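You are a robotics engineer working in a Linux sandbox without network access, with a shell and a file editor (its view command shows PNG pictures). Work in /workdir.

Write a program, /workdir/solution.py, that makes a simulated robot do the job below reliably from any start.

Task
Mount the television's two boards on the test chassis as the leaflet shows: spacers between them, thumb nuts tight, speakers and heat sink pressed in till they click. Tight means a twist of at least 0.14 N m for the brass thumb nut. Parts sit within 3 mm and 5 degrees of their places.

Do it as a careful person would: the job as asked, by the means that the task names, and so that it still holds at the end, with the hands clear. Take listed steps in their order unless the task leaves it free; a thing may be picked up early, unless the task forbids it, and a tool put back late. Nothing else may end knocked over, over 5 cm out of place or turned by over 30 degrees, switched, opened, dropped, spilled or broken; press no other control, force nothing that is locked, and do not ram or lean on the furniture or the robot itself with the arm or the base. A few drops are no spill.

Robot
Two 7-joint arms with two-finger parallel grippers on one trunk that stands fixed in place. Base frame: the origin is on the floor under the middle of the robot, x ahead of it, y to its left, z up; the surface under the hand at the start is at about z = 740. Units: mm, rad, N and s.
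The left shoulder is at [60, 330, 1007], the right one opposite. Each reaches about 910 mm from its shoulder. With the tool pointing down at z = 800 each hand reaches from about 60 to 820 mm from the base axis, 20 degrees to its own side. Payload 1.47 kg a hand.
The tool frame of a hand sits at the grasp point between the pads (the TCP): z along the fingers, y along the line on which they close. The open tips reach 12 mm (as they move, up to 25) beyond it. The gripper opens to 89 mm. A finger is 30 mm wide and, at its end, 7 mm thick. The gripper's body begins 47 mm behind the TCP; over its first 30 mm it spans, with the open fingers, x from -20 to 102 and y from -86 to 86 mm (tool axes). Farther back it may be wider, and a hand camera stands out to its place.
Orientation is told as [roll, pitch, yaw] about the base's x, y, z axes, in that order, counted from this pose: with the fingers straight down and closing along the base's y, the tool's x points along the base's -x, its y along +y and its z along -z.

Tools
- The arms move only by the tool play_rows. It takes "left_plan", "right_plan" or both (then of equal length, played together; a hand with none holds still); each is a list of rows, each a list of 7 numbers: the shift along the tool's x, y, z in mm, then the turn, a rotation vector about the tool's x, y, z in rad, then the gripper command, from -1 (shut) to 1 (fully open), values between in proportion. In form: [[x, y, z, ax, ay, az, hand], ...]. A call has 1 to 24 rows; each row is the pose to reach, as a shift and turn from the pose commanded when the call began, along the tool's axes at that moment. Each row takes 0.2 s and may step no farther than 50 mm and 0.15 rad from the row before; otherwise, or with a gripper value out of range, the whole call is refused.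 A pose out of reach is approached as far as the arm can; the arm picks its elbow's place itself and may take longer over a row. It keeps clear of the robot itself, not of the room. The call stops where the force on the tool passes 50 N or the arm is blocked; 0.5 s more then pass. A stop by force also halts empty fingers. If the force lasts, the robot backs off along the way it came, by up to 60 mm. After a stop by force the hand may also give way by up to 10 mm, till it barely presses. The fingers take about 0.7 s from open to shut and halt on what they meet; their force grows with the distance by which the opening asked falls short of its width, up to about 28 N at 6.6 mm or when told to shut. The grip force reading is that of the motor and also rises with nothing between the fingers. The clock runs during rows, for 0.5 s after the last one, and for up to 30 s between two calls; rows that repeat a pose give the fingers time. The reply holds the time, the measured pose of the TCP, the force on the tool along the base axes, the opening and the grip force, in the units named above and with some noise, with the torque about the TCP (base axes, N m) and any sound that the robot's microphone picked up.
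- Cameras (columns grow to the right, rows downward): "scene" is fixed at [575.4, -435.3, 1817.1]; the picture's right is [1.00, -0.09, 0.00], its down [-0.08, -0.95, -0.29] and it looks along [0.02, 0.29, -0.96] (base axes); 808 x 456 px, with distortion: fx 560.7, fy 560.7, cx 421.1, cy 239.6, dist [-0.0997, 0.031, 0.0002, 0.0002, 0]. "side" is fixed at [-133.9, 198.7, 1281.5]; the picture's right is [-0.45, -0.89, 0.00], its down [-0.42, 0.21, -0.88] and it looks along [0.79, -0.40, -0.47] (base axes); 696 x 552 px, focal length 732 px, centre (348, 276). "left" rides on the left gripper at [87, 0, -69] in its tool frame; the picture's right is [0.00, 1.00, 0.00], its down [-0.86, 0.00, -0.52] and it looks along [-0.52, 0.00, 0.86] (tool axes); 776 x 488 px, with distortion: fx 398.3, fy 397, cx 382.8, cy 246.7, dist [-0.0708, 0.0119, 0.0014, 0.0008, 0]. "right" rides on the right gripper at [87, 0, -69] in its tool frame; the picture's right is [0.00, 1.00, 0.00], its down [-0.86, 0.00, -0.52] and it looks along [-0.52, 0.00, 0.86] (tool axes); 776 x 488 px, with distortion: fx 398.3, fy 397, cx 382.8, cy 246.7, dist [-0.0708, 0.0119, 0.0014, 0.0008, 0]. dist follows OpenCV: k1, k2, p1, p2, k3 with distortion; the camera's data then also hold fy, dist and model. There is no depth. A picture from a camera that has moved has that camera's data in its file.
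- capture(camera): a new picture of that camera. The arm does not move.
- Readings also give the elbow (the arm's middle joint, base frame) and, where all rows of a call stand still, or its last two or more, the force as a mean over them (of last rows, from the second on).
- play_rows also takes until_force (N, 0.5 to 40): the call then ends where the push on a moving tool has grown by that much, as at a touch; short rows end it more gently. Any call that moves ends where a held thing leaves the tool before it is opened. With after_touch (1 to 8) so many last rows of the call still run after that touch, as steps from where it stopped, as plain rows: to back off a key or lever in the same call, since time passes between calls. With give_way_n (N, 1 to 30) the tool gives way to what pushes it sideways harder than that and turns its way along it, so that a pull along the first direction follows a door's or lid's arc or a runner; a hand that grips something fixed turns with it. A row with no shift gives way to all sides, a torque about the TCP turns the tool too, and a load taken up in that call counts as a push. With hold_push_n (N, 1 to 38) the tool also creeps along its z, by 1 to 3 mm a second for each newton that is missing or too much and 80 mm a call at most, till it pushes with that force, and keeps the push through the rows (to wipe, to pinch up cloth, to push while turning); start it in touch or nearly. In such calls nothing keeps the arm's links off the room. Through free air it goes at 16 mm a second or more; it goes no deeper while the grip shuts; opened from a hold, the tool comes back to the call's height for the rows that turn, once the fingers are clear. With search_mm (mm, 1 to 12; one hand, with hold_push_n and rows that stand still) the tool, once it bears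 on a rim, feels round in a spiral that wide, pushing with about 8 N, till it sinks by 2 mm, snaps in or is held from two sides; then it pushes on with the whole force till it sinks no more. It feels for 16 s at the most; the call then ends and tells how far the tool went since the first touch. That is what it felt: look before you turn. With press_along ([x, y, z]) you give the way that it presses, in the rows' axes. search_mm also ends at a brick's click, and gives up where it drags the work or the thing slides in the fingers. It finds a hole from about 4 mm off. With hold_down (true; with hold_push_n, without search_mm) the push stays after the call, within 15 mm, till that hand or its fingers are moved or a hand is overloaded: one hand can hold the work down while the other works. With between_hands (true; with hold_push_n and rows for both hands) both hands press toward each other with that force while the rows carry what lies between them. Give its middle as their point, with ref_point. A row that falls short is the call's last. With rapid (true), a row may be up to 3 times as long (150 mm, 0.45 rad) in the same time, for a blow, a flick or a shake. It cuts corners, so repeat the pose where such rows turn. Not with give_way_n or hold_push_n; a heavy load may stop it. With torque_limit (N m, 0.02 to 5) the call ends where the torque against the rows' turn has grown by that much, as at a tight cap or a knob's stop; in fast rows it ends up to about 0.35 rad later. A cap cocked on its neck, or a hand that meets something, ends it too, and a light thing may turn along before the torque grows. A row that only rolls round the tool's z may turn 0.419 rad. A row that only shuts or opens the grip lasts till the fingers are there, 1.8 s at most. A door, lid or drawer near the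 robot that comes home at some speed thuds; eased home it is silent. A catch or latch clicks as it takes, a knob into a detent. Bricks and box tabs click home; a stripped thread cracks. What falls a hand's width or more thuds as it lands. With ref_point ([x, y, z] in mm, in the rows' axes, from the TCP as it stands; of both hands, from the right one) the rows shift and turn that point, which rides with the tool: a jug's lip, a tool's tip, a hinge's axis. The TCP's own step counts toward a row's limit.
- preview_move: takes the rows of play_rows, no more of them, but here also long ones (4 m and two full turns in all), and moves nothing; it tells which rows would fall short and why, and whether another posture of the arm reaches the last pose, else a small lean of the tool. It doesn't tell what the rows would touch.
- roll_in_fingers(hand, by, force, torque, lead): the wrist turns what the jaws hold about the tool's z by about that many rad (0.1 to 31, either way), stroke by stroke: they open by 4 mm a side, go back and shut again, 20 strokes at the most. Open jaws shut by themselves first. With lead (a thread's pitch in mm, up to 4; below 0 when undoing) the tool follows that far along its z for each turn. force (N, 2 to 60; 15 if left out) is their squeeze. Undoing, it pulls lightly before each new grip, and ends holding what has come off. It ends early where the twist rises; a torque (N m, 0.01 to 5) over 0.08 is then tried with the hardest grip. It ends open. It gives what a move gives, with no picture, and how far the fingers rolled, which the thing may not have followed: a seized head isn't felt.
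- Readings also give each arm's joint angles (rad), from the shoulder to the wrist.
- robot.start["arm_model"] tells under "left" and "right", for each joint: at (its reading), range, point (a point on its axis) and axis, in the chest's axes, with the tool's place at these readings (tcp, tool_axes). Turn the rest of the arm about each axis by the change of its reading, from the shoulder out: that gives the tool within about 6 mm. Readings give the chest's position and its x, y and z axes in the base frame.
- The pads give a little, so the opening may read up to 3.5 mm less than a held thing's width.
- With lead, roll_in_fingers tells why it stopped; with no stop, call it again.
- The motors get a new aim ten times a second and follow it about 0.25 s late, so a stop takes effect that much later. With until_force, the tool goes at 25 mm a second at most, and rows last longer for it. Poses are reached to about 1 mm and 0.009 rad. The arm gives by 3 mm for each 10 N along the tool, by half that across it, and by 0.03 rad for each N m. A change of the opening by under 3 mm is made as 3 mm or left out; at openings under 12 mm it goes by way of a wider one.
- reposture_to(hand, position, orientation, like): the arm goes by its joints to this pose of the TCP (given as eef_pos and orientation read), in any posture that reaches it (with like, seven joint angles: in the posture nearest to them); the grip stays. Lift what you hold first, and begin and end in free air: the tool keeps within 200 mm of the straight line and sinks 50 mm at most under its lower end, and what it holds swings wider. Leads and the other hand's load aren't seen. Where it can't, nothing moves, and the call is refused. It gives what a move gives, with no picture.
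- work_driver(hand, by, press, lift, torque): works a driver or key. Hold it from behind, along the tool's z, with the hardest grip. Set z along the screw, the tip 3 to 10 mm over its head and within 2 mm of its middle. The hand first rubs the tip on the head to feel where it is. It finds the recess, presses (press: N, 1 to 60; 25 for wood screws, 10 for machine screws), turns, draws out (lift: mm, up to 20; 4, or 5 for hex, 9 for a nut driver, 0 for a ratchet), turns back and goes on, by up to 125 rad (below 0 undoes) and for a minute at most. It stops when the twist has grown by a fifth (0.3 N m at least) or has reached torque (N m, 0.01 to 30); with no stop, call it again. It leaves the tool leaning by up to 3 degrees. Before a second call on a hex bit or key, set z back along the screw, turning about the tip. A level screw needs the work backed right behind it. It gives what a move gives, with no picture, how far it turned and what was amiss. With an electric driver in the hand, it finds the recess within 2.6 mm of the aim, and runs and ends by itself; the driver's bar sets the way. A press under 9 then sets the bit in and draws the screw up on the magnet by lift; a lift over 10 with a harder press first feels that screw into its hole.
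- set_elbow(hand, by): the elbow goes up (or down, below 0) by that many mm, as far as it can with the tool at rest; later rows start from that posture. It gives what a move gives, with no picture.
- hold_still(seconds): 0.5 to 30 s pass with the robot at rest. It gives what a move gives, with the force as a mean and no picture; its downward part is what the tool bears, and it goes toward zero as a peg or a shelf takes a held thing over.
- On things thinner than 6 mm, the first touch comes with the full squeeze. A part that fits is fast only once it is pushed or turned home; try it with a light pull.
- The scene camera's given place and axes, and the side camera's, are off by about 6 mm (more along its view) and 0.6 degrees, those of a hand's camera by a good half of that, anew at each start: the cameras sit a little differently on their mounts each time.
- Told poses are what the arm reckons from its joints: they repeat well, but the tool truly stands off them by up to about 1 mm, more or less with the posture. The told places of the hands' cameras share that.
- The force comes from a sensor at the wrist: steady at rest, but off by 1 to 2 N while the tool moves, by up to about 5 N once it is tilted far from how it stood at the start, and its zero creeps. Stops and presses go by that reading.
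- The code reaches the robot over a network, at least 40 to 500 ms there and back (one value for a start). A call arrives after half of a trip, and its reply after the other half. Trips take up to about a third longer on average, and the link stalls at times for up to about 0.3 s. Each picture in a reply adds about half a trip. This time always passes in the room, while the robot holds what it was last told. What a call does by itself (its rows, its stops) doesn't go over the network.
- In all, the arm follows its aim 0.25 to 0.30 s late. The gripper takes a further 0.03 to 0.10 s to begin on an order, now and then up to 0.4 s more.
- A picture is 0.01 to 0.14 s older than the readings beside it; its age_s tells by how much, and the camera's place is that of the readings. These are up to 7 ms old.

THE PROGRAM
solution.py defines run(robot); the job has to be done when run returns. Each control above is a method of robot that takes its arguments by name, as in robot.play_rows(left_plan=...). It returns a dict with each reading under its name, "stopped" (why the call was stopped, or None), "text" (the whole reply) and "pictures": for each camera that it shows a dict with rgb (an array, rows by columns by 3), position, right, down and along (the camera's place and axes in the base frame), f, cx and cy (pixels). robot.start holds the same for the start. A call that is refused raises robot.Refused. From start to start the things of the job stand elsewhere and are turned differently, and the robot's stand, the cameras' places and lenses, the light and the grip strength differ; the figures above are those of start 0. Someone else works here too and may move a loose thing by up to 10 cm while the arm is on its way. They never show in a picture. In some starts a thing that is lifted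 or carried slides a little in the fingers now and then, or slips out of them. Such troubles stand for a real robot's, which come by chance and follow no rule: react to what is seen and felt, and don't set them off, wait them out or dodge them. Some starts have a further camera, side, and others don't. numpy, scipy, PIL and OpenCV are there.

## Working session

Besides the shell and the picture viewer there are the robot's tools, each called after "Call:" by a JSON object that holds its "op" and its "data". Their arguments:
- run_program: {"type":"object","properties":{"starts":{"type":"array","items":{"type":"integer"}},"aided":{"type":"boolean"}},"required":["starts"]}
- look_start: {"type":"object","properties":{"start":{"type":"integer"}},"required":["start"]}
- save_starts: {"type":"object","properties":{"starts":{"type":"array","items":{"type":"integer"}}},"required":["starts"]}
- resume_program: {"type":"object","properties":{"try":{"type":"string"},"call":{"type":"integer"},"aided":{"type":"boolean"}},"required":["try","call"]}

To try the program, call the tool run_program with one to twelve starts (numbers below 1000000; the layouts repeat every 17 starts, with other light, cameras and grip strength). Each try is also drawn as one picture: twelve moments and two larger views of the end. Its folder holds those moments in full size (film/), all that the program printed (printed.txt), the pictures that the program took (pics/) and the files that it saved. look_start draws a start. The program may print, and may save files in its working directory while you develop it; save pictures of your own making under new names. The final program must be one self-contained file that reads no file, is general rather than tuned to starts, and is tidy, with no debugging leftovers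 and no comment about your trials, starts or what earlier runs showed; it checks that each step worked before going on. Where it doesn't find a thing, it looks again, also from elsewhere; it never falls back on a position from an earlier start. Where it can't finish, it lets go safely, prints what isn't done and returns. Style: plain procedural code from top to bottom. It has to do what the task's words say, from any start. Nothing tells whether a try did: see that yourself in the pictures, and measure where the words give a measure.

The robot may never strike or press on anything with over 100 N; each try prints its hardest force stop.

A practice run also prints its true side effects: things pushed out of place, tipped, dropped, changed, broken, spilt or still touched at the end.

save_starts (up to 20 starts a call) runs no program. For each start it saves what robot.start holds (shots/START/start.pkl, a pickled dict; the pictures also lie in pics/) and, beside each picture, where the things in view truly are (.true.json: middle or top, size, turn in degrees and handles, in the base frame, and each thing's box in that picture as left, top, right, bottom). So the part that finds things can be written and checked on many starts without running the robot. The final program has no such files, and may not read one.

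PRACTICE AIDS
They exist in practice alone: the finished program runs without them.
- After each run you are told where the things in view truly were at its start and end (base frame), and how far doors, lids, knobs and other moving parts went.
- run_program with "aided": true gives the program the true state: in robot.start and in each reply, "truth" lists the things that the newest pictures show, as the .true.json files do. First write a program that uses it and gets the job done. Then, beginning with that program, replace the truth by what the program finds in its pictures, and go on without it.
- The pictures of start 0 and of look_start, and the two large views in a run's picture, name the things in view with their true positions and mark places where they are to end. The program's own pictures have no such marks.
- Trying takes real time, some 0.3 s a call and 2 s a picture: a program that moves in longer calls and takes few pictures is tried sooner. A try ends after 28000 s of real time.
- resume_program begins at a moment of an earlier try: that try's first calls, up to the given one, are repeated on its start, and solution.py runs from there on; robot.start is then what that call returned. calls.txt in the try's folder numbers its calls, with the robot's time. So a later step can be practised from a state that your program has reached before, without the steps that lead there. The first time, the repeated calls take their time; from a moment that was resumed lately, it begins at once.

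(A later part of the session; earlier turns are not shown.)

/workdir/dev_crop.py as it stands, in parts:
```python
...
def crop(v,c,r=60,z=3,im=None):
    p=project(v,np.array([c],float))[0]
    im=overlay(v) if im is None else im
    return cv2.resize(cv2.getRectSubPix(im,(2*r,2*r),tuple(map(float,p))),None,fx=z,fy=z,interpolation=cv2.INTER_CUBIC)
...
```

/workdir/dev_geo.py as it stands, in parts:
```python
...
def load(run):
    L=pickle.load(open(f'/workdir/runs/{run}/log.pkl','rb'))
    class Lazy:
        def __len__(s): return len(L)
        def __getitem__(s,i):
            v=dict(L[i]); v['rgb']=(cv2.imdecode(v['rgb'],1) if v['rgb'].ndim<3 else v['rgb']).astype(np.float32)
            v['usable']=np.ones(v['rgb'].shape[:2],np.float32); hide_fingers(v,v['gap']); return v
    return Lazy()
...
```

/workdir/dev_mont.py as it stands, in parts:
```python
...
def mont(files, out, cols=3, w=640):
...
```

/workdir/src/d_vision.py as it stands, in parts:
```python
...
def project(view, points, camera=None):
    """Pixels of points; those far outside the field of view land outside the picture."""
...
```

```bash
cd /workdir && cat src/g_*.py src/h_*.py
```

```text
# ---------------------------------------------------------------- handling things

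def grip_pose(thing, pose, tilt):
    hold = thing["grip"]
    tip = hold["x"], hold["y"], hold["low"] + FINGER_HALF_WIDTH * abs(np.sin(tilt))
    return pose @ tool_frame(tip, hold["side"], tilt) @ frame(z=-tip_length(hold["width"]))


def least_tilt(rig, thing, poses):
    """The least tilt of the tool with which the arm reaches a thing at all these poses."""
    for tilt in np.arange(thing["grip"]["tilt"], 1.0, 0.05):
        if all(in_reach(rig, grip_pose(thing, pose, tilt)) for pose in poses):
            return tilt
    return np.inf


def roomiest_grips(rig, thing, pose):
    """A part with each of its grips and its pose for that, first those with most room for the fingers."""
    hold = thing["grip"]
    others = [apply(place_of(rig, "parts board"), PEGS)] if hold["low"] < PEG_HEIGHT else []
    for kind in LOOSE_PARTS:
        others += [apply(other, kind["edges"][:, :3])
                   for likeness, other in match_drawing(rig["view"], kind, pose, 50 + kind["size"].max() / 2, most=3)
                   if likeness > 0.6 and apart(other, pose) > 12]
    grips = []
    for turn, shift in lattice(hold["turns"], hold["shifts"]):
        gripped, turned = dict(thing, grip=dict(hold, y=hold["y"] + shift)), pose @ frame(yaw=turn)
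        room = 10.0
        for points in others:
            x, y, _ = np.abs(apply(np.linalg.inv(turned), points) - [0, hold["y"] + shift, 0]).T
            past = np.c_[np.abs(x - hold["opening"] / 2 - 5) - 5, y - FINGER_HALF_WIDTH]
            room = min(room, (np.linalg.norm(np.maximum(past, 0), axis=1) + np.minimum(past.max(axis=1), 0)).min())
        grips.append((room - abs(turn) - abs(shift) / 12 - 20 * least_tilt(rig, gripped, [turned]), gripped, turned))
    return [way[1:] for way in sorted(grips, key=lambda way: -way[0])]


def let_go(rig, thing):
    set_fingers(rig, thing["grip"]["opening"])
    rig["held"] = None
    rise(rig, rig["table"] + TRAVEL_HEIGHT)


def measure_again(rig, thing, pose, earlier_views):
    """The pose of a thing that the hand is about to grip, or None if it isn't there."""
    view = look(rig)
    seen = measure(view, thing, pose, give=1.0 * is_large(thing))
    if earlier_views and (seen is None or apart(seen, pose) > 2.5):
        return measure_freely(earlier_views + [view], thing, pose)
    return seen


def is_on_head(view, pose):
    """Whether a slanting view shows the thumb nut at a pose to be upside down."""
    upright, on_head = (fit_edges([view], form["edges"], pose, [2, 2, 0, 0, 0, 0], (6, 4, 2, 2))[3]
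                        for form in (NUT, NUT_ON_HEAD))
    return on_head > upright + 7


def take_hold(rig, wanted, spots, goal, known=False):
    """Find a thing, unless it is known to be at the first spot, and grip it so that it can be
    brought to a goal."""
    touches = 0
    for attempt in range(7):
        set_fingers(rig, wanted["grip"]["opening"])
        if known and not attempt:
            thing, pose, views = wanted, spots[0], []
        elif is_large(wanted):
            thing, pose, views = wanted, find(rig, wanted, spots), [rig["view"]]
        else:
            grips = roomiest_grips(rig, *find_part(rig, wanted, spots))
            (thing, pose), views = grips[touches % len(grips)], [rig["view"]]
        spots = [pose] + spots
        tilt = least_tilt(rig, thing, [pose] if thing["tipped"] else [pose, goal])
        if tilt == np.inf:
            raise Trouble(f"the {thing['name']} is out of reach")
        if tilt < 0 and touches and in_reach(rig, grip_pose(thing, pose, 0)):
            tilt = 0.0
        travel(rig, grip_pose(thing, pose @ frame(z=45), tilt))
        pose = pose if thing["tipped"] else measure_again(rig, thing, pose, views)
        if pose is None:
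            continue
        if wanted is NUT and not thing["tipped"] and is_on_head(rig["view"], pose):
            thing = NUT_ON_HEAD
        tool = grip_pose(thing, pose @ frame(z=min(2.0 * touches, 4, thing["size"][2] / 6)), tilt)
        move(rig, grip_pose(thing, pose @ frame(z=25), tilt), step=15)
        if feel(rig, tool, 6, step=4):
            touches += 1
        else:
            set_fingers(rig, SHUT)
            if abs(finger_gap(rig) - thing["grip"]["width"]) < 2.5:
                rig["held"] = dict(thing=thing, pose=np.linalg.inv(tool_pose(rig)) @ pose, origin=tool)
                return
        let_go(rig, thing)
    raise Trouble(f"the {wanted['name']} can't be gripped")


def stand_up(rig):
    """Set a tipped part down a quarter turn further on, where the speakers lay. Returns that spot."""
    thing, spot = rig["held"]["thing"], place_of(rig, "parts board") @ frame(48, 100, PARTS_BOARD["size"][2])
    middle = apply(rig["held"]["pose"], [0, 0, thing["size"][2] / 2])
    tool = tool_frame(spot[:3, 3], yaw_of(spot) + np.pi / 2, 1.25) @ frame(*-middle)
    travel(rig, raised(tool, 45))
    if not feel(rig, raised(tool, 18), 5, step=4):
        feel(rig, tool, 3, step=1)
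    let_go(rig, thing)
    return spot


def slide(rig, base, goal, handle, seat=(0, 0, 0)):
    """Draw a base over the bench to a goal, by a handle that sits at a seat on it."""
    for _ in range(4):
        if apart(place_of(rig, base), goal) < 15:
            return
        take_hold(rig, handle, [place_of(rig, base) @ frame(*seat)], goal @ frame(*seat), known=True)
        held = rig["held"]["pose"] @ np.linalg.inv(frame(*seat))
        tool = raised(goal, (tool_pose(rig) @ held)[2, 3] - goal[2, 3]) @ np.linalg.inv(held)
        try:
            for _ in range(3):
                if not feel(rig, tool, 35, step=4):
                    break
        except Slip:
            pass
        note_place(rig, base, tool_pose(rig) @ held)
        let_go(rig, handle)
        locate(rig, base, look(rig))
    raise Trouble(f"the {base} can't be slid to where it is needed")


def see_in_hand(rig, view):
    """Bring the held thing's pose up to date with whatever it has slid in the fingers."""
    thing = rig["held"]["thing"]
    shifts = apply(frame(yaw=thing["grip"]["side"]), lattice([0], np.arange(-1.5, 2, 0.5), np.arange(-12, 2.0)))
    pose = sweep_edges(view, thing["edges"], view["tool"] @ rig["held"]["pose"], shifts, [[0, 0, 0]])
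    freedom = [2, 2, 3, 0.03, 0.03, 0.03] if thing["size"].max() > 50 else [0.7, 0.2, 2, 0, 0, 0]
    pose, _, share, _ = fit_edges([view], thing["edges"], pose, freedom)
    if share > 0.4:
        rig["held"]["pose"] = np.linalg.inv(view["tool"]) @ pose
    hide_thing(view, thing, view["tool"] @ rig["held"]["pose"])


def foot_height(rig, base):
    """How high the held thing's underside is above that of a base."""
    return (tool_pose(rig) @ rig["held"]["pose"])[2, 3] - place_of(rig, base)[2, 3]


def lower(rig, base, level):
    """Lower the held thing until it touches something, slowly about the level where it should."""
    for above, force, step in ((3, 5, 4), (-3, 3, 0.7)):
        way = foot_height(rig, base) - level - above
        if way > 1 and feel(rig, raised(rig["aim"]["right"], -way), force, step=step):
            return True
    return False


def feel_for_opening(rig, width):
    """Feel round on a rim until the held thing sinks in."""
    down = [float(part) for part in -rig["aim"]["right"][2, :3]]
    play(rig, [rig["aim"]["right"]] * 3, hold_push_n=5, search_mm=width, press_along=down)
    rig["aim"]["right"] = tool_pose(rig)


def set_in(rig, base, seat, rim):
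    """Carry the held thing over its seat on a base and lower it past the rim into it.
    Returns whether it went down to the seat."""
    def tool_at(level):
        return place_of(rig, base) @ frame(*seat[:2], level) @ np.linalg.inv(rig["held"]["pose"])

    def go_over():
        tool = tool_at(rim + 20)
        travel(rig, raised(tool, max(0.0, rig["table"] + TRAVEL_HEIGHT - tool[2, 3])))

    go_over()
    view = look(rig)
    see_in_hand(rig, view)
    if not confirm(rig, base, view) and not is_large(rig["held"]["thing"]):
        locate(rig, base)
        go_over()
    move(rig, tool_at(rim + 10), step=15)
    if not (lower(rig, base, rim) or lower(rig, base, seat[2])):
        return False
    for _ in range(2):
        if foot_height(rig, base) > seat[2] + 1.5:
            feel_for_opening(rig, 4 if foot_height(rig, base) > rim - 2.5 else 2)
    return abs(foot_height(rig, base) - seat[2]) < 2.5


def put_back(rig):
    """Set what the hand holds down where it was taken from."""
    thing, tool = rig["held"]["thing"], rig["held"]["origin"]
    travel(rig, raised(tool, 30))
    feel(rig, raised(tool, -1), 4, step=2)
    let_go(rig, thing)


def press_in(rig, thing, base, seat):
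    """Press a part that lies in its seat with the fingertips until it clicks."""
    place = locate(rig, base, look(rig)) @ frame(*seat)
    top = dict(thing, grip=dict(thing["grip"], low=thing["size"][2], width=thing["size"][0] - 14, tilt=0.0))
    tilt = least_tilt(rig, top, [place @ frame(y=15)])
    tool = grip_pose(top, place @ frame(y=FINGER_HALF_WIDTH * np.cos(tilt) * (tilt > 0)), tilt)
    set_fingers(rig, top["grip"]["width"])
    travel(rig, raised(tool, 14))
    if feel(rig, raised(tool, -3), 4, step=1.5):
        touch = rig["aim"]["right"]
        for depth in np.arange(5.0, 14, 1.5):
            if rig["heard"] or rig["now"]["right_contact_force"][2] > 33:
                break
            play(rig, path_to(rig, raised(touch, -depth), "right", 1.5))
    rise(rig, rig["table"] + TRAVEL_HEIGHT)
    return bool(rig["heard"])


def screw_down(rig, thing, base, seat):
    """Turn a nut that rests on its stud's thread until it is tight."""
    tip = apply(locate(rig, base, look(rig)) @ frame(*seat), [0, 0, 7.5])
    tool = tool_frame(tip, bearing(rig, tip) + 1.05) @ frame(z=-tip_length(thing["grip"]["width"]))
    for _ in range(9):
        travel(rig, tool)
        reply = command(rig, "roll_in_fingers", hand="right", by=2 * np.pi, force=15, torque=0.2, lead=1.0)
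        rig["aim"]["right"] = tool_pose(rig)
        if reply["stopped"]:
            break
    rise(rig, rig["table"] + TRAVEL_HEIGHT)
    return bool(reply["stopped"])


def sits(rig, thing, base, seat):
    """Whether the camera sees a part in its seat, from where it is or else from farther back."""
    whole = with_part(rig["bases"][base][0], thing, seat)
    point = apply(place_of(rig, base), seat)
    for turn in (None, 0.0, 0.9):
        view = look(rig) if turn is None else look_at(rig, point, 130, bearing(rig, point) + turn, 0.2)
        pose = measure(view, whole, place_of(rig, base)) if view else None
        if pose is not None:
            seen = measure(view, thing, pose @ frame(*seat), within=2.5, give=1.5 * is_large(thing))
            if seen is not None and np.linalg.norm(seen[:3, 3] - apply(pose, seat)) < 2.5 + is_large(thing):
                rig["bases"][base] = whole, pose
                return True
    return False


def bring(rig, thing, spots, base, seat, rim):
    """Fetch a part and set it loosely in its seat. Returns whether it has got there; a part that
    lay on its side is only stood up. Places where a part is left are added to the spots."""
    take_hold(rig, thing, spots, place_of(rig, base) @ frame(*seat))
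    move(rig, raised(rig["aim"]["right"], 20), step=5)
    rig["heard"] = ""
    if rig["held"]["thing"]["tipped"]:
        spots.insert(0, stand_up(rig))
        return False
    if any(set_in(rig, base, seat, rim) for _ in range(3)):
        let_go(rig, thing)
        return True
    put_back(rig)
    locate(rig, base)
    return False


def mount(rig, thing, spots, base, seat, rim, loose_level=None, fasten=None):
    """Bring a part into its seat on a base, fasten it and see that it sits."""
    for _ in range(8):
        try:
            if not bring(rig, thing, spots, base, (*seat[:2], loose_level or seat[2]), rim):
                continue
        except Slip:
            let_go(rig, thing)
            spots.insert(0, frame(*tool_pose(rig)[:2, 3], spots[0][2, 3]))
            if fasten or apart(spots[0], place_of(rig, base) @ frame(*seat)) > 40:
                continue
        if fasten and not fasten(rig, thing, base, seat):
            raise Trouble(f"a {thing['name']} can't be fastened")
        if sits(rig, thing, base, seat):
            return
        spots.insert(0, place_of(rig, base) @ frame(*seat))
    raise Trouble(f"a {thing['name']} can't be brought into its place")

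# ---------------------------------------------------------------- the job

def park(rig, hand):
    outward = 70 if hand == "left" else -70
    goal = tool_frame(rig["shoulder"][hand] + [230, outward, 90], swing_and_side(rig["aim"][hand])[1])
    rise(rig, rig["table"] + 200, hand)
    move(rig, goal, hand)


def survey(rig):
    """Find the chassis, feel its height, calibrate the hand's camera on it and find the parts board."""
    park(rig, "left")
    chassis = find(rig, CHASSIS, [frame(600, -100, rig["table"])])
    set_fingers(rig, 12)
    tip = apply(chassis, [-25, -40, 0])
    tool = tool_frame([*tip[:2], rig["table"] + PLATE], bearing(rig, tip)) @ frame(z=-tip_length(12))
    travel(rig, raised(tool, 40))
    if not (feel(rig, raised(tool, 8), 5, step=3) or feel(rig, raised(tool, -25), 4, step=1)):
        raise Trouble("the chassis can't be felt where it is seen")
    rig["table"] += tool_pose(rig)[2, 3] - tool[2, 3] - 0.4
    rise(rig, rig["table"] + TRAVEL_HEIGHT)
    set_fingers(rig, SPEAKER["grip"]["opening"])

    chassis = frame(*chassis[:2, 3], rig["table"], yaw_of(chassis))
    point = apply(chassis, [-35, -30, PLATE])
    views = [look_at(rig, point, distance, bearing(rig, point) + turn, tilt) for distance, turn, tilt in
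             ((110, 0, 0), (160, -1.3, 0), (170, 0, 0.45), (160, 1.3, 0))]
    views = [view for view in views if view]
    chassis, rig["correction"], share, _ = fit_edges(views, CHASSIS["edges"], chassis, [10, 10, 0, 0, 0, 0.1],
                                                     (14, 8, 4, 2, 2), [4, 4, 6, 0.01, 0.01, 0.01])
    if share < 0.6:
        raise Trouble("the hand's camera can't be calibrated on the chassis")
    rig["bases"]["chassis"], rig["chassis home"] = (CHASSIS, chassis), chassis
    rig["bases"]["parts board"] = PARTS_BOARD, chassis @ frame(-260, 0)
    locate(rig, "parts board")


def on_parts_board(rig, y):
    return [place_of(rig, "parts board") @ frame(0, y, PARTS_BOARD["size"][2])]


def drawn_in(pose, way, reached, most):
    """A pose drawn against the y of `way` by the least that makes it reached."""
    for pull in np.arange(0, most, 5.0):
        goal = frame(*(-pull * way[:3, 1])) @ pose
        if reached(goal):
            break
    return goal


def mount_speakers(rig):
    spots = on_parts_board(rig, 70)
    for x, y in SEATS:
        mount(rig, SPEAKER, spots, "chassis", (x, y, PLATE), CLIP_RIM, PLATE + 1, press_in)


def mount_supply_board(rig):
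    pose = find(rig, SUPPLY, [rig["chassis home"] @ frame(310, -73, RIB_TOP)])
    rest = pose @ frame(0, 73)
    rig["bases"]["board rest"] = with_part(REST, SIGNAL, ON_REST), frame(*rest[:2, 3], rig["table"], yaw_of(rest))
    mount(rig, SUPPLY, [pose], "chassis", (0, 0, COLLAR), STUD_TIP)


def mount_spacers(rig):
    def studs_reached(pose):
        return all(in_reach(rig, tool_frame(apply(pose, [x, y + 18, STUD_TIP]), 0)) for x, y in STUDS)

    near = drawn_in(place_of(rig, "chassis"), place_of(rig, "parts board"), studs_reached, 140)
    slide(rig, "chassis", near, SUPPLY, (0, 0, COLLAR))
    spots = on_parts_board(rig, -40)
    for x, y in STUDS:
        mount(rig, SPACER, spots, "chassis", (x, y, SPACER_FOOT), STUD_TIP)


def mount_signal_board(rig):
    def board_reached(pose):
        return least_tilt(rig, SIGNAL, [pose @ frame(*ON_REST) @ frame(y=15)]) < 0.65

    home = place_of(rig, "board rest")
    slide(rig, "board rest", drawn_in(home, home, board_reached, 105), rig["bases"]["board rest"][0])
    mount(rig, SIGNAL, [place_of(rig, "board rest") @ frame(*ON_REST)], "chassis", (0, 0, SPACER_TOP), STUD_TIP)
    rig["bases"]["board rest"] = REST, place_of(rig, "board rest")
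    slide(rig, "board rest", home, REST)


def mount_nuts(rig):
    spots = on_parts_board(rig, -70)
    for x, y in STUDS:
        mount(rig, NUT, spots, "chassis", (x, y, NUT_FOOT), STUD_TIP, THREAD_TOP, screw_down)


def mount_heat_sink(rig):
    board = SIGNAL
    for x, y in STUDS:
        board = with_part(board, NUT, (x, y, NUT_FOOT - SPACER_TOP))
    rig["bases"]["signal board"] = board, place_of(rig, "chassis") @ frame(z=SPACER_TOP)
    mount(rig, HEAT_SINK, on_parts_board(rig, -20), "signal board", (*CHIP, CHIP_TOP), BRACKET_RIM,
          CHIP_TOP + 1, press_in)


def return_chassis(rig):
    slide(rig, "chassis", rig["chassis home"], rig["bases"]["signal board"][0], (0, 0, SPACER_TOP))


def run(robot):
    steps = [("find the chassis", survey),
             ("press the speakers into their clips", mount_speakers),
             ("set the supply board on the studs", mount_supply_board),
             ("put the spacers on the studs", mount_spacers),
             ("set the signal board on the spacers", mount_signal_board),
             ("tighten the thumb nuts", mount_nuts),
             ("press the heat sink onto its chip", mount_heat_sink),
             ("slide the chassis back to its place", return_chassis)]
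    rig = make_rig(robot)
    for number, (words, step) in enumerate(steps):
        try:
            step(rig)
        except (Trouble, robot.Refused) as trouble:
            print(f"Stopped, since {trouble}. Not done: " + "; ".join(words for words, _ in steps[number:]))
            break
        print("Done:", words)
    try:
        if rig["held"]:
            put_back(rig)
        park(rig, "right")
    except (Trouble, robot.Refused) as trouble:
        print(f"The hand isn't parked, since {trouble}")
```

```bash
cd /workdir && cat dev_log.py dev_x2.py dev_geo.py dev_crop.py dev_ev.py dev_ev2.py tv.sh
```

```text
# ---- development logging
import pickle, time, traceback
np.set_printoptions(precision=1,suppress=True,linewidth=220)
T0=time.time(); LOG=[]; RIG=[None]; OUT=open('trace.txt','w')
def say(*a):
    t=RIG[0]['now'].get('time_s') if RIG[0] else 0
    print(f'[{t} {time.time()-T0:.0f}]',*a,file=OUT,flush=True)
def fmt(x):
    if isinstance(x,np.ndarray) and x.shape==(4,4): return f"<{x[0,3]:.1f} {x[1,3]:.1f} {x[2,3]:.1f} {np.degrees(yaw_of(x)):.1f}d>"
    if isinstance(x,dict): return (x.get('name') and x['name']+'~'*x['tipped']+(f"+{x['grip']['y']:.0f}" if x['name']=='speaker' else '')) or (f"view{x['n']}" if 'n' in x else '')
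    if isinstance(x,(list,tuple)): return '['+' '.join(fmt(y) for y in x[:4])+']'
    if isinstance(x,float): return f'{x:.2f}'
    if callable(x): return x.__name__
    return str(x)
def traced(name,before=False):
    f=globals()[name]
    def g(*a,**k):
        if before: say(name,*map(fmt,a),'...')
        r=f(*a,**k)
        if r is None or len(np.shape(r) if isinstance(r,(np.ndarray,bool,np.bool_)) else r) or name!='match_drawing': say(' ',name,*map(fmt,a),'->',fmt(r))
        return r
    g.__name__=name; globals()[name]=g
for n in 'measure measure_freely lower roomiest_grips sits match_drawing is_on_head'.split(): traced(n)
for n in 'find find_part stand_up take_hold slide set_in press_in screw_down mount put_back'.split(): traced(n,True)
_look,_command,_make_rig,_run,_fit=look,command,make_rig,run,fit_edges
def fit_edges(views,edges,pose,freedom,*a,**k):
    r=_fit(views,edges,pose,freedom,*a,**k); d=difference(pose,r[0])
    if not QUIET[0]: say('    fit',fmt(views),f'share {r[2]:.2f} n {r[3]}/{len(edges)}',d[:3],1000*d[3:],*([difference(np.eye(4),r[1])*[1,1,1,1e3,1e3,1e3]] if len(views)>1 else []))
    return r
def look(rig):
    v=_look(rig); v['n']=len(LOG)
    LOG.append(dict(v,gap=finger_gap(rig),rgb=cv2.imencode('.jpg',v['rgb'].round().astype(np.uint8),[1,97,cv2.IMWRITE_JPEG_SAMPLING_FACTOR,cv2.IMWRITE_JPEG_SAMPLING_FACTOR_444])[1],usable=None)); return v
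def command(rig,control,**a):
    r=_command(rig,control,**a)
    rest=[l[:330] for l in r['text'].split('\n') if not l.startswith(('left','right_','right joints','chest','time_s'))]
    rest=[l.replace("the force on the tool changed by as much as was asked; the commanded pose now lies on the row's line, as far along as the tool got","TOUCH") for l in rest]
    if rest or 'until_force' in a or abs(r['right_contact_force'][2])>6: say('      cmd',control,{k:v for k,v in a.items() if 'plan' not in k and k!='press_along'},r['right_eef_pos'],r['right_contact_force'],r['right_finger_gap'],rest)
    return r
_see,_play,_mf=see_in_hand,play,measure_freely
QUIET=[0]
def measure_freely(*a):
    QUIET[0]=1
    try: return _mf(*a)
    finally: QUIET[0]=0
def see_in_hand(rig,view):
    h=rig['held']['pose']; _see(rig,view); d=difference(h,rig['held']['pose']); say('  inhand',rig['held']['thing']['name'],fmt(view),d[:3],1000*d[3:])
def play(rig,poses,hand='right',**o):
    r=_play(rig,poses,hand,**o); d=difference(poses[-1],tool_pose(rig,hand))
    if not r and not o and (np.linalg.norm(d[:3])>1.5 or np.linalg.norm(d[3:])>.02): say('      miss',len(poses),fmt(poses[-1]),d[:3],1000*d[3:],rig['now'][hand+'_joint angles'])
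    return r
def make_rig(robot):
    RIG[0]=_make_rig(robot); return RIG[0]
def run(robot):
    try: _run(robot)
    except Exception: traceback.print_exc(); print(traceback.format_exc())
    finally: pickle.dump(LOG,open('log.pkl','wb')); print('table',RIG[0]['table'],'cpu',round(time.process_time()),'views',len(LOG),'real',round(time.time()-T0),time.ctime(T0))

# ---- fault injection: drop parts on purpose
PLAN={'rows':None,'rng':None,'n':{}}
ODDS={'speaker':.25,'supply board':.35,'signal board':.35,'spacer':.45,'thumb nut':.4,'heat sink':.3}
MOST={'speaker':1,'supply board':1,'signal board':1,'spacer':2,'thumb nut':2,'heat sink':1}
_take2,_play2=take_hold,play
def take_hold(rig,wanted,spots,goal,known=False):
    PLAN['rows']=None
    _take2(rig,wanted,spots,goal,known=known)
    if PLAN['rng'] is None: PLAN['rng']=np.random.default_rng(int(abs(rig['robot'].start['pictures']['right']['f']*1000))+SEED)
    rng,t=PLAN['rng'],rig['held']['thing']
    if not known and not t['tipped'] and PLAN['n'].get(t['name'],0)<MOST[t['name']] and rng.random()<ODDS[t['name']]:
        PLAN['n'][t['name']]=PLAN['n'].get(t['name'],0)+1
        PLAN['rows']=int(rng.integers(3,24) if rng.random()<.85 else rng.integers(24,40))
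def play(rig,poses,hand='right',**o):
    if PLAN['rows'] is not None and rig['held']:
        if len(poses)>PLAN['rows']:
            k=PLAN['rows']; PLAN['rows']=None
            t=rig['held']['thing']; rig['held']=None
            g=float(np.interp(t['grip']['width']+5,[0,21.5,44.8,88.8],[-1,-.5,0,1]))
            rows=[[*map(float,difference(rig['aim'][hand],p)),-1.0 if i<k else g] for i,p in enumerate(poses[:k+1])][:23]
            rows[-1][-1]=g
            command(rig,'play_rows',right_plan=rows+[rows[-1]]); rig['aim'][hand]=tool_pose(rig); rig['opening'][hand]=t['grip']['width']+5
            say('INJECT',t['name'],fmt(tool_pose(rig))); raise Slip('injected')
        PLAN['rows']-=len(poses)
    return _play2(rig,poses,hand,**o)
SEED=0
import pickle,glob,sys,time
exec(''.join(open(f).read() for f in sorted(glob.glob('/workdir/src/[a-z]_*.py'))))
import devlib
from dev_mont import mont
np.set_printoptions(precision=2,suppress=True,linewidth=200)
def load(run):
    L=pickle.load(open(f'/workdir/runs/{run}/log.pkl','rb'))
    class Lazy:
        def __len__(s): return len(L)
        def __getitem__(s,i):
            v=dict(L[i]); v['rgb']=(cv2.imdecode(v['rgb'],1) if v['rgb'].ndim<3 else v['rgb']).astype(np.float32)
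            v['usable']=np.ones(v['rgb'].shape[:2],np.float32); hide_fingers(v,v['gap']); return v
    return Lazy()
def P(x,y,z,d=0): return frame(x,y,z,np.radians(d))
def overlay(v,edges=None,pose=None,cam=None,reach=2):
    im=v['rgb'][...,::-1].copy()
    if edges is not None: im[v['usable']<1]=im[v['usable']<1]*0.7+[60,0,0]
    im=np.clip(im,0,255).astype(np.uint8)
    if edges is not None:
        pts,px,ac,f=find_edges(v,edges,pose,v['camera'] if cam is None else cam,reach)
        pp=project(v,apply(pose,pts),cam)
        for a,b,ok in zip(pp,px,f):
            cv2.circle(im,tuple((a*16).astype(int)),16,(0,255,0) if ok and np.linalg.norm(a-b)<1.3 else (0,0,255),-1,cv2.LINE_AA,4)
    cv2.putText(im,str(v.get('n','')),(5,20),0,.6,(0,255,255),2)
    return im
if __name__=='__main__':
    L=load(sys.argv[1]); ids=[int(a) for a in sys.argv[2:]]
    mont([overlay(L[i]) for i in ids],'/workdir/v/a.png',2 if len(ids)<5 else 3,776 if len(ids)<5 else 600)
from dev_geo import *
import re,ast
def shots(pref='025'):
    out=[]
    for d in sorted(glob.glob(f'/workdir/runs/{pref}*')):
        for l in open(d+'/trace.txt'):
            m=re.search(r"SHOT (\d) (\w+) (\d+) (\d+) (\d+) (\{.*\})",l)
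            if m: out.append((d.split('/')[-1],m[2],[int(m[i]) for i in (3,4,5)],ast.literal_eval(m[6])))
    return out
def crop(v,c,r=60,z=3,im=None):
    p=project(v,np.array([c],float))[0]
    im=overlay(v) if im is None else im
    return cv2.resize(cv2.getRectSubPix(im,(2*r,2*r),tuple(map(float,p))),None,fx=z,fy=z,interpolation=cv2.INTER_CUBIC)
if __name__=='__main__':
    S=[s for s in shots() if s[1]==sys.argv[1]]; ims=[]; C={}
    for run,k,ids,t in S[int(sys.argv[2]):int(sys.argv[3])]:
        L=C.setdefault(run,None) or load(run); C[run]=L
        for i in ids:
            im=crop(L[i],t['centre'],40,2.4); cv2.putText(im,f"{run[-2:]} {i} t{t['tilt']}",(3,14),0,.45,(0,255,255),1); ims.append(im)
    mont(ims,'/workdir/v/a.png',9,192)
import re,sys,glob
for d in sorted(glob.glob(f'runs/{sys.argv[1]}*')):
    T=open(d+'/trace.txt').read().split('\n'); out=[]; cur=''; n={}; search=0; miss=0
    for l in T:
        m=re.match(r'\[([\d.]+) \d+\]\s+(.*)',l)
        if not m: continue
        t,x=round(float(m[1])),m[2]
        if re.match(r'(mount|slide)  .*\.\.\.$',x): cur=x.split()[1][:7]; n={}
        for k in ('take_hold','set_in','find'):
            if x.startswith(k) and x.endswith('...'):
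                n[k]=n.get(k,0)+1
                if n[k]>1 and not (k=='find' and x.split()[1] in ('supply','parts')): out.append(f'{t}:{cur}:{k}#{n[k]}')
        if 'left the tool' in x: out.append(f'{t}:{cur}:SLIP')
        if x.startswith('measure') and x.endswith('None'): out.append(f'{t}:None({x.split()[1]} {x.split()[2][:5]})')
        if x.startswith('measure_freely'): out.append(f'{t}:freely')
        if x.startswith('put_back') and x.endswith('...'): out.append(f'{t}:{cur}:PUTBACK')
        if x.startswith('sits') and x.endswith('False'): out.append(f'{t}:{cur}:NOTSITS')
        if 'search_mm' in x: search+=1; out+= [f'{t}:{cur}:search({x.split("stopped in row 3 : ")[-1][:25]})'] if 'it sank' not in x else []
        if x.startswith('miss'): miss+=1
        if "'until_force': 6" in x and 'TOUCH' in x: out.append(f'{t}:{cur}:touch')
        if 'heard' in x and 'snap' not in x: out.append(f'{t}:{x[x.index("heard"):][:30]}')
        if x.startswith('inhand'):
            v=[float(a) for a in re.findall(r'-?\d+\.?\d*',x[x.index('['):])]
            if max(map(abs,v[:3]))>2.2 or max(map(abs,v[3:]))>25: out.append(f'{t}:{cur}:inhand{v}')
    print(d[5:],f'search {search} miss {miss}',' '.join(out[:28]))
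import re,sys,glob
for d in sorted(glob.glob(f'runs/{sys.argv[1]}*')):
    T=open(d+'/trace.txt').read().split('\n'); out=[]; on=False
    for l in T:
        m=re.match(r'\[([\d.]+) \d+\]\s+(.*)',l)
        if not m: continue
        t,x=round(float(m[1])),m[2]
        if x.startswith('INJECT') or 'left the tool' in x: on=True; out.append(f'\n  {t}:'+(x if x.startswith('INJ') else 'SLIP'))
        if not on: continue
        r=x.split('->')[-1].strip()
        if x.startswith('find') and '->' in x: out.append(f'{t}:found'+re.sub(r'\.\d','',r).replace('thumb ',''))
        if x.startswith('stand_up') and '->' in x: out.append('STANDUP')
        if x.startswith('is_on_head') and r=='True': out.append('ONHEAD')
        if "'until_force': 6" in x and 'TOUCH' in x: out.append('touch')
        if x.startswith('put_back') and '->' in x: out.append('PUTBACK')
        if x.startswith('set_in') and r=='False': out.append('notin')
        if 'passed its limit' in x: out.append(f'{t}:FORCESTOP')
        if x.startswith('sits') and '->' in x: out.append(f'{t}:sits={r}'); on=on and r!='True'
    print(d[5:],' '.join(out)[:int(sys.argv[2]) if len(sys.argv)>2 else 1500])
#!/bin/sh
# tv.sh run from to : trace between two sim times
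awk -v a=$2 -v b=$3 '{t=substr($1,2)+0} t>=a && t<=b' runs/$1/trace.txt | sed 's/the commanded pose is now the measured one//; s/(right hand)//; s/the right tool went since the first touch/went/; s/play_rows //' | cut -c1-${4:-230}
```

```bash
cd /workdir && python3 dev_ev2.py 026 900; ls runs/026_start34
```

```text
026_start34 
  128:INJECT speaker <680.0 -116.3 865.3 43.7d> 131:found[speaker+0 <670 -101 749 -47d>] 195:sits=True 
  333:INJECT spacer <505.8 -22.9 850.5 51.7d> 337:found[spacer <506 -23 748 -38d>] 375:sits=True 
  457:INJECT spacer <682.1 -246.9 845.1 45.6d> 459:sits=True 
  506:INJECT signal board <791.0 -303.5 865.8 -48.5d> 510:found<832 -321 761 -42d> 533:found<834 -321 758 -44d> 571:sits=True 
  624:INJECT thumb nut <579.7 -145.3 853.2 45.8d> 636:found[nut <367 -21 748 -27d>] notin notin notin PUTBACK 801:found<663 -162 740 -44d> 814:found[nut <368 -20 748 -27d>] notin notin notin PUTBACK 976:found<663 -162 740 -44d> 988:found[nut <368 -20 748 -27d>] notin notin notin PUTBACK 1152:found<663 -162 740 -44d> 1163:found[nut <368 -20 748 -27d>] notin notin notin PUTBACK 1329:found<662 -162 740 -44d> 1340:found[nut <369 -21 748 -27d>] 
  1368:INJECT thumb nut <579.1 -144.8 832.2 45.8d> 1381:found[n
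026_start35 
  93:SLIP 95:sits=True 
  123:INJECT speaker <656.4 15.2 865.8 46.7d> 126:found[speaker+0 <652 26 749 -44d>] 179:sits=True 
  332:INJECT spacer <402.4 146.2 850.8 117.4d> 337:found[spacer <401 146 748 -18d>] 373:sits=True 
  446:SLIP 455:sits=False
026_start37 
  145:INJECT speaker <642.4 76.2 864.7 71.9d>
026_start38 
  134:INJECT speaker <641.9 1.6 864.7 37.8d> 136:found[speaker+0 <634 15 749 -50d>] 
  155:SLIP 159:found[speaker+0 <634 15 749 -50d>] 220:sits=True 
  350:INJECT spacer <415.3 162.5 850.2 117.2d> 355:found[spacer <416 163 748 -18d>] 392:sits=True 
  465:INJECT spacer <629.7 -129.9 841.1 32.3d> 467:sits=True 
  508:INJECT signal board <795.0 -203.3 865.5 -43.3d> 512:found<838 -210 757 -43d> 550:sits=True 
  597:INJECT thumb nut <553.8 -9.1 840.5 32.1d> 605:found[nut <375 58 748 -21d>] notin notin notin PUTBACK 762:found<631 -44 740 -57d> 773:found[nut <376 58 748 -21d>] notin notin notin PUTBACK 934:found<631 -44 740 -57d> 944:found[nut <343 90 748 -16d>] notin notin notin PUTBACK 1102:found<631 -44 740 -57d> 1110:found[nut <375 57 748 -21d>] notin notin notin PUTBACK 1272:found<630 -43 740 -57d> 1282:found[nut <374 57 748 -21d>] 
  1307:INJECT thumb nut <553.7 -9.0 832.4 32.2d> 1319:fo
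026_start39 
  144:INJECT speaker <693.9 39.6 864.7 45.7d> 146:found[speaker+0 <688 57 748 -44d>] 204:sits=True 
  337:INJECT spacer <444.1 184.7 850.0 116.4d> 342:found[spacer <443 185 747 -19d>] 377:sits=True 
  451:INJECT spacer <646.7 -147.2 847.7 47.1d> 453:sits=True 
  494:INJECT signal board <774.6 -176.9 865.0 -41.0d> 499:found<821 -199 759 -34d> 534:sits=True 
  582:INJECT thumb nut <543.1 -47.6 853.7 46.9d> 589:found[nut <517 -79 739 -44d>] 607:found[nut <518 -79 739 -44d>] 624:found[nut <518 -79 739 -44d>] 642:found[nut <518 -78 739 -44d>] 659:found[nut <518 -79 739 -44d>] 675:found[nut <517 -79 739 -44d>] 692:found[nut <517 -79 739 -44d>]
026_start41 
  121:INJECT speaker <626.8 -0.5 865.1 38.2d>
026_start42 
  127:INJECT speaker <659.2 71.4 865.3 47.7d> 130:found[speaker+0 <648 90 749 -41d>] 186:sits=True 
  313:INJECT spacer <431.0 230.2 850.3 119.7d> 318:found[spacer <430 230 748 -16d>] 352:sits=True 
  430:INJECT spacer <629.4 -95.9 840.0 51.2d> 433:sits=True 
  474:INJECT signal board <760.7 -149.9 865.2 -43.6d> 478:found<801 -158 756 -49d> 514:sits=True 
  575:INJECT thumb nut <507.9 16.9 866.1 51.6d> 578:found[nut <428 85 748 -24d>] 805:sits=True
026_start46 
  159:INJECT speaker <499.3 -120.3 865.5 -0.6d>
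026_start48 
  136:INJECT speaker <688.5 -31.5 865.6 42.6d> 138:found[speaker+0 <679 -15 749 -48d>] 187:sits=True 
  312:INJECT spacer <440.8 107.0 850.0 43.5d> 314:found[spacer <441 108 748 -23d>] 348:sits=True 
  416:INJECT spacer <658.3 -181.9 839.4 43.8d> 418:sits=True 
  458:INJECT signal board <795.5 -249.6 864.9 -43.7d> 461:found<830 -263 759 -50d> 510:sits=True 
  555:INJECT thumb nut <558.1 -78.8 841.3 43.9d> 561:found[nut <364 38 748 -22d>] notin notin notin PUTBACK 715:found<641 -97 740 -46d> 724:found[nut <364 38 748 -22d>] notin notin notin PUTBACK 879:found<641 -97 740 -46d> 888:found[nut <365 37 748 -22d>] notin notin notin PUTBACK 1040:found<641 -97 740 -46d> 1048:found[nut <365 38 748 -22d>] notin notin notin PUTBACK 1202:found<641 -97 740 -46d> 1210:found[nut <365 37 748 -22d>] 
  1234:INJECT thumb nut <558.4 -78.3 831.8 44.0d> 1241:found[nut <395 4 748 -27d>] notin notin notin PUT
026_start50 
  129:INJECT speaker <710.5 -99.3 865.8 19.2d> 131:found[speaker+0 <682 -94 749 -73d>] 187:sits=True 
  336:INJECT spacer <405.0 8.9 850.0 61.4d> 339:found[spacer <406 9 748 -28d>] 374:sits=True 
  445:SLIP 455:sits=False 725:FORCESTOP
calls.txt
film
film.png
log.pkl
pics
printed.txt
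solution.py
trace.txt
```

```bash
cd /workdir && cat > t.py <<'E'
from dev_crop import *
ims=[]
for run,i,c in [('026_start37',13,(681,89,757)),('026_start41',13,(639,12,757)),('026_start46',15,(498,-156,757))]:
    L=load(run)
    for j in range(i-2,i+1):
        v=L[j]; p=project(v,np.array([c],float))[0]
        im=crop(v,c,130,2); cv2.putText(im,f"{run[-2:]} {j}",(3,14),0,.5,(0,255,255),1); ims.append(im)
mont(ims,'/workdir/v/a.png',3,420)
E
python3 t.py
```

```text
(no output)
```

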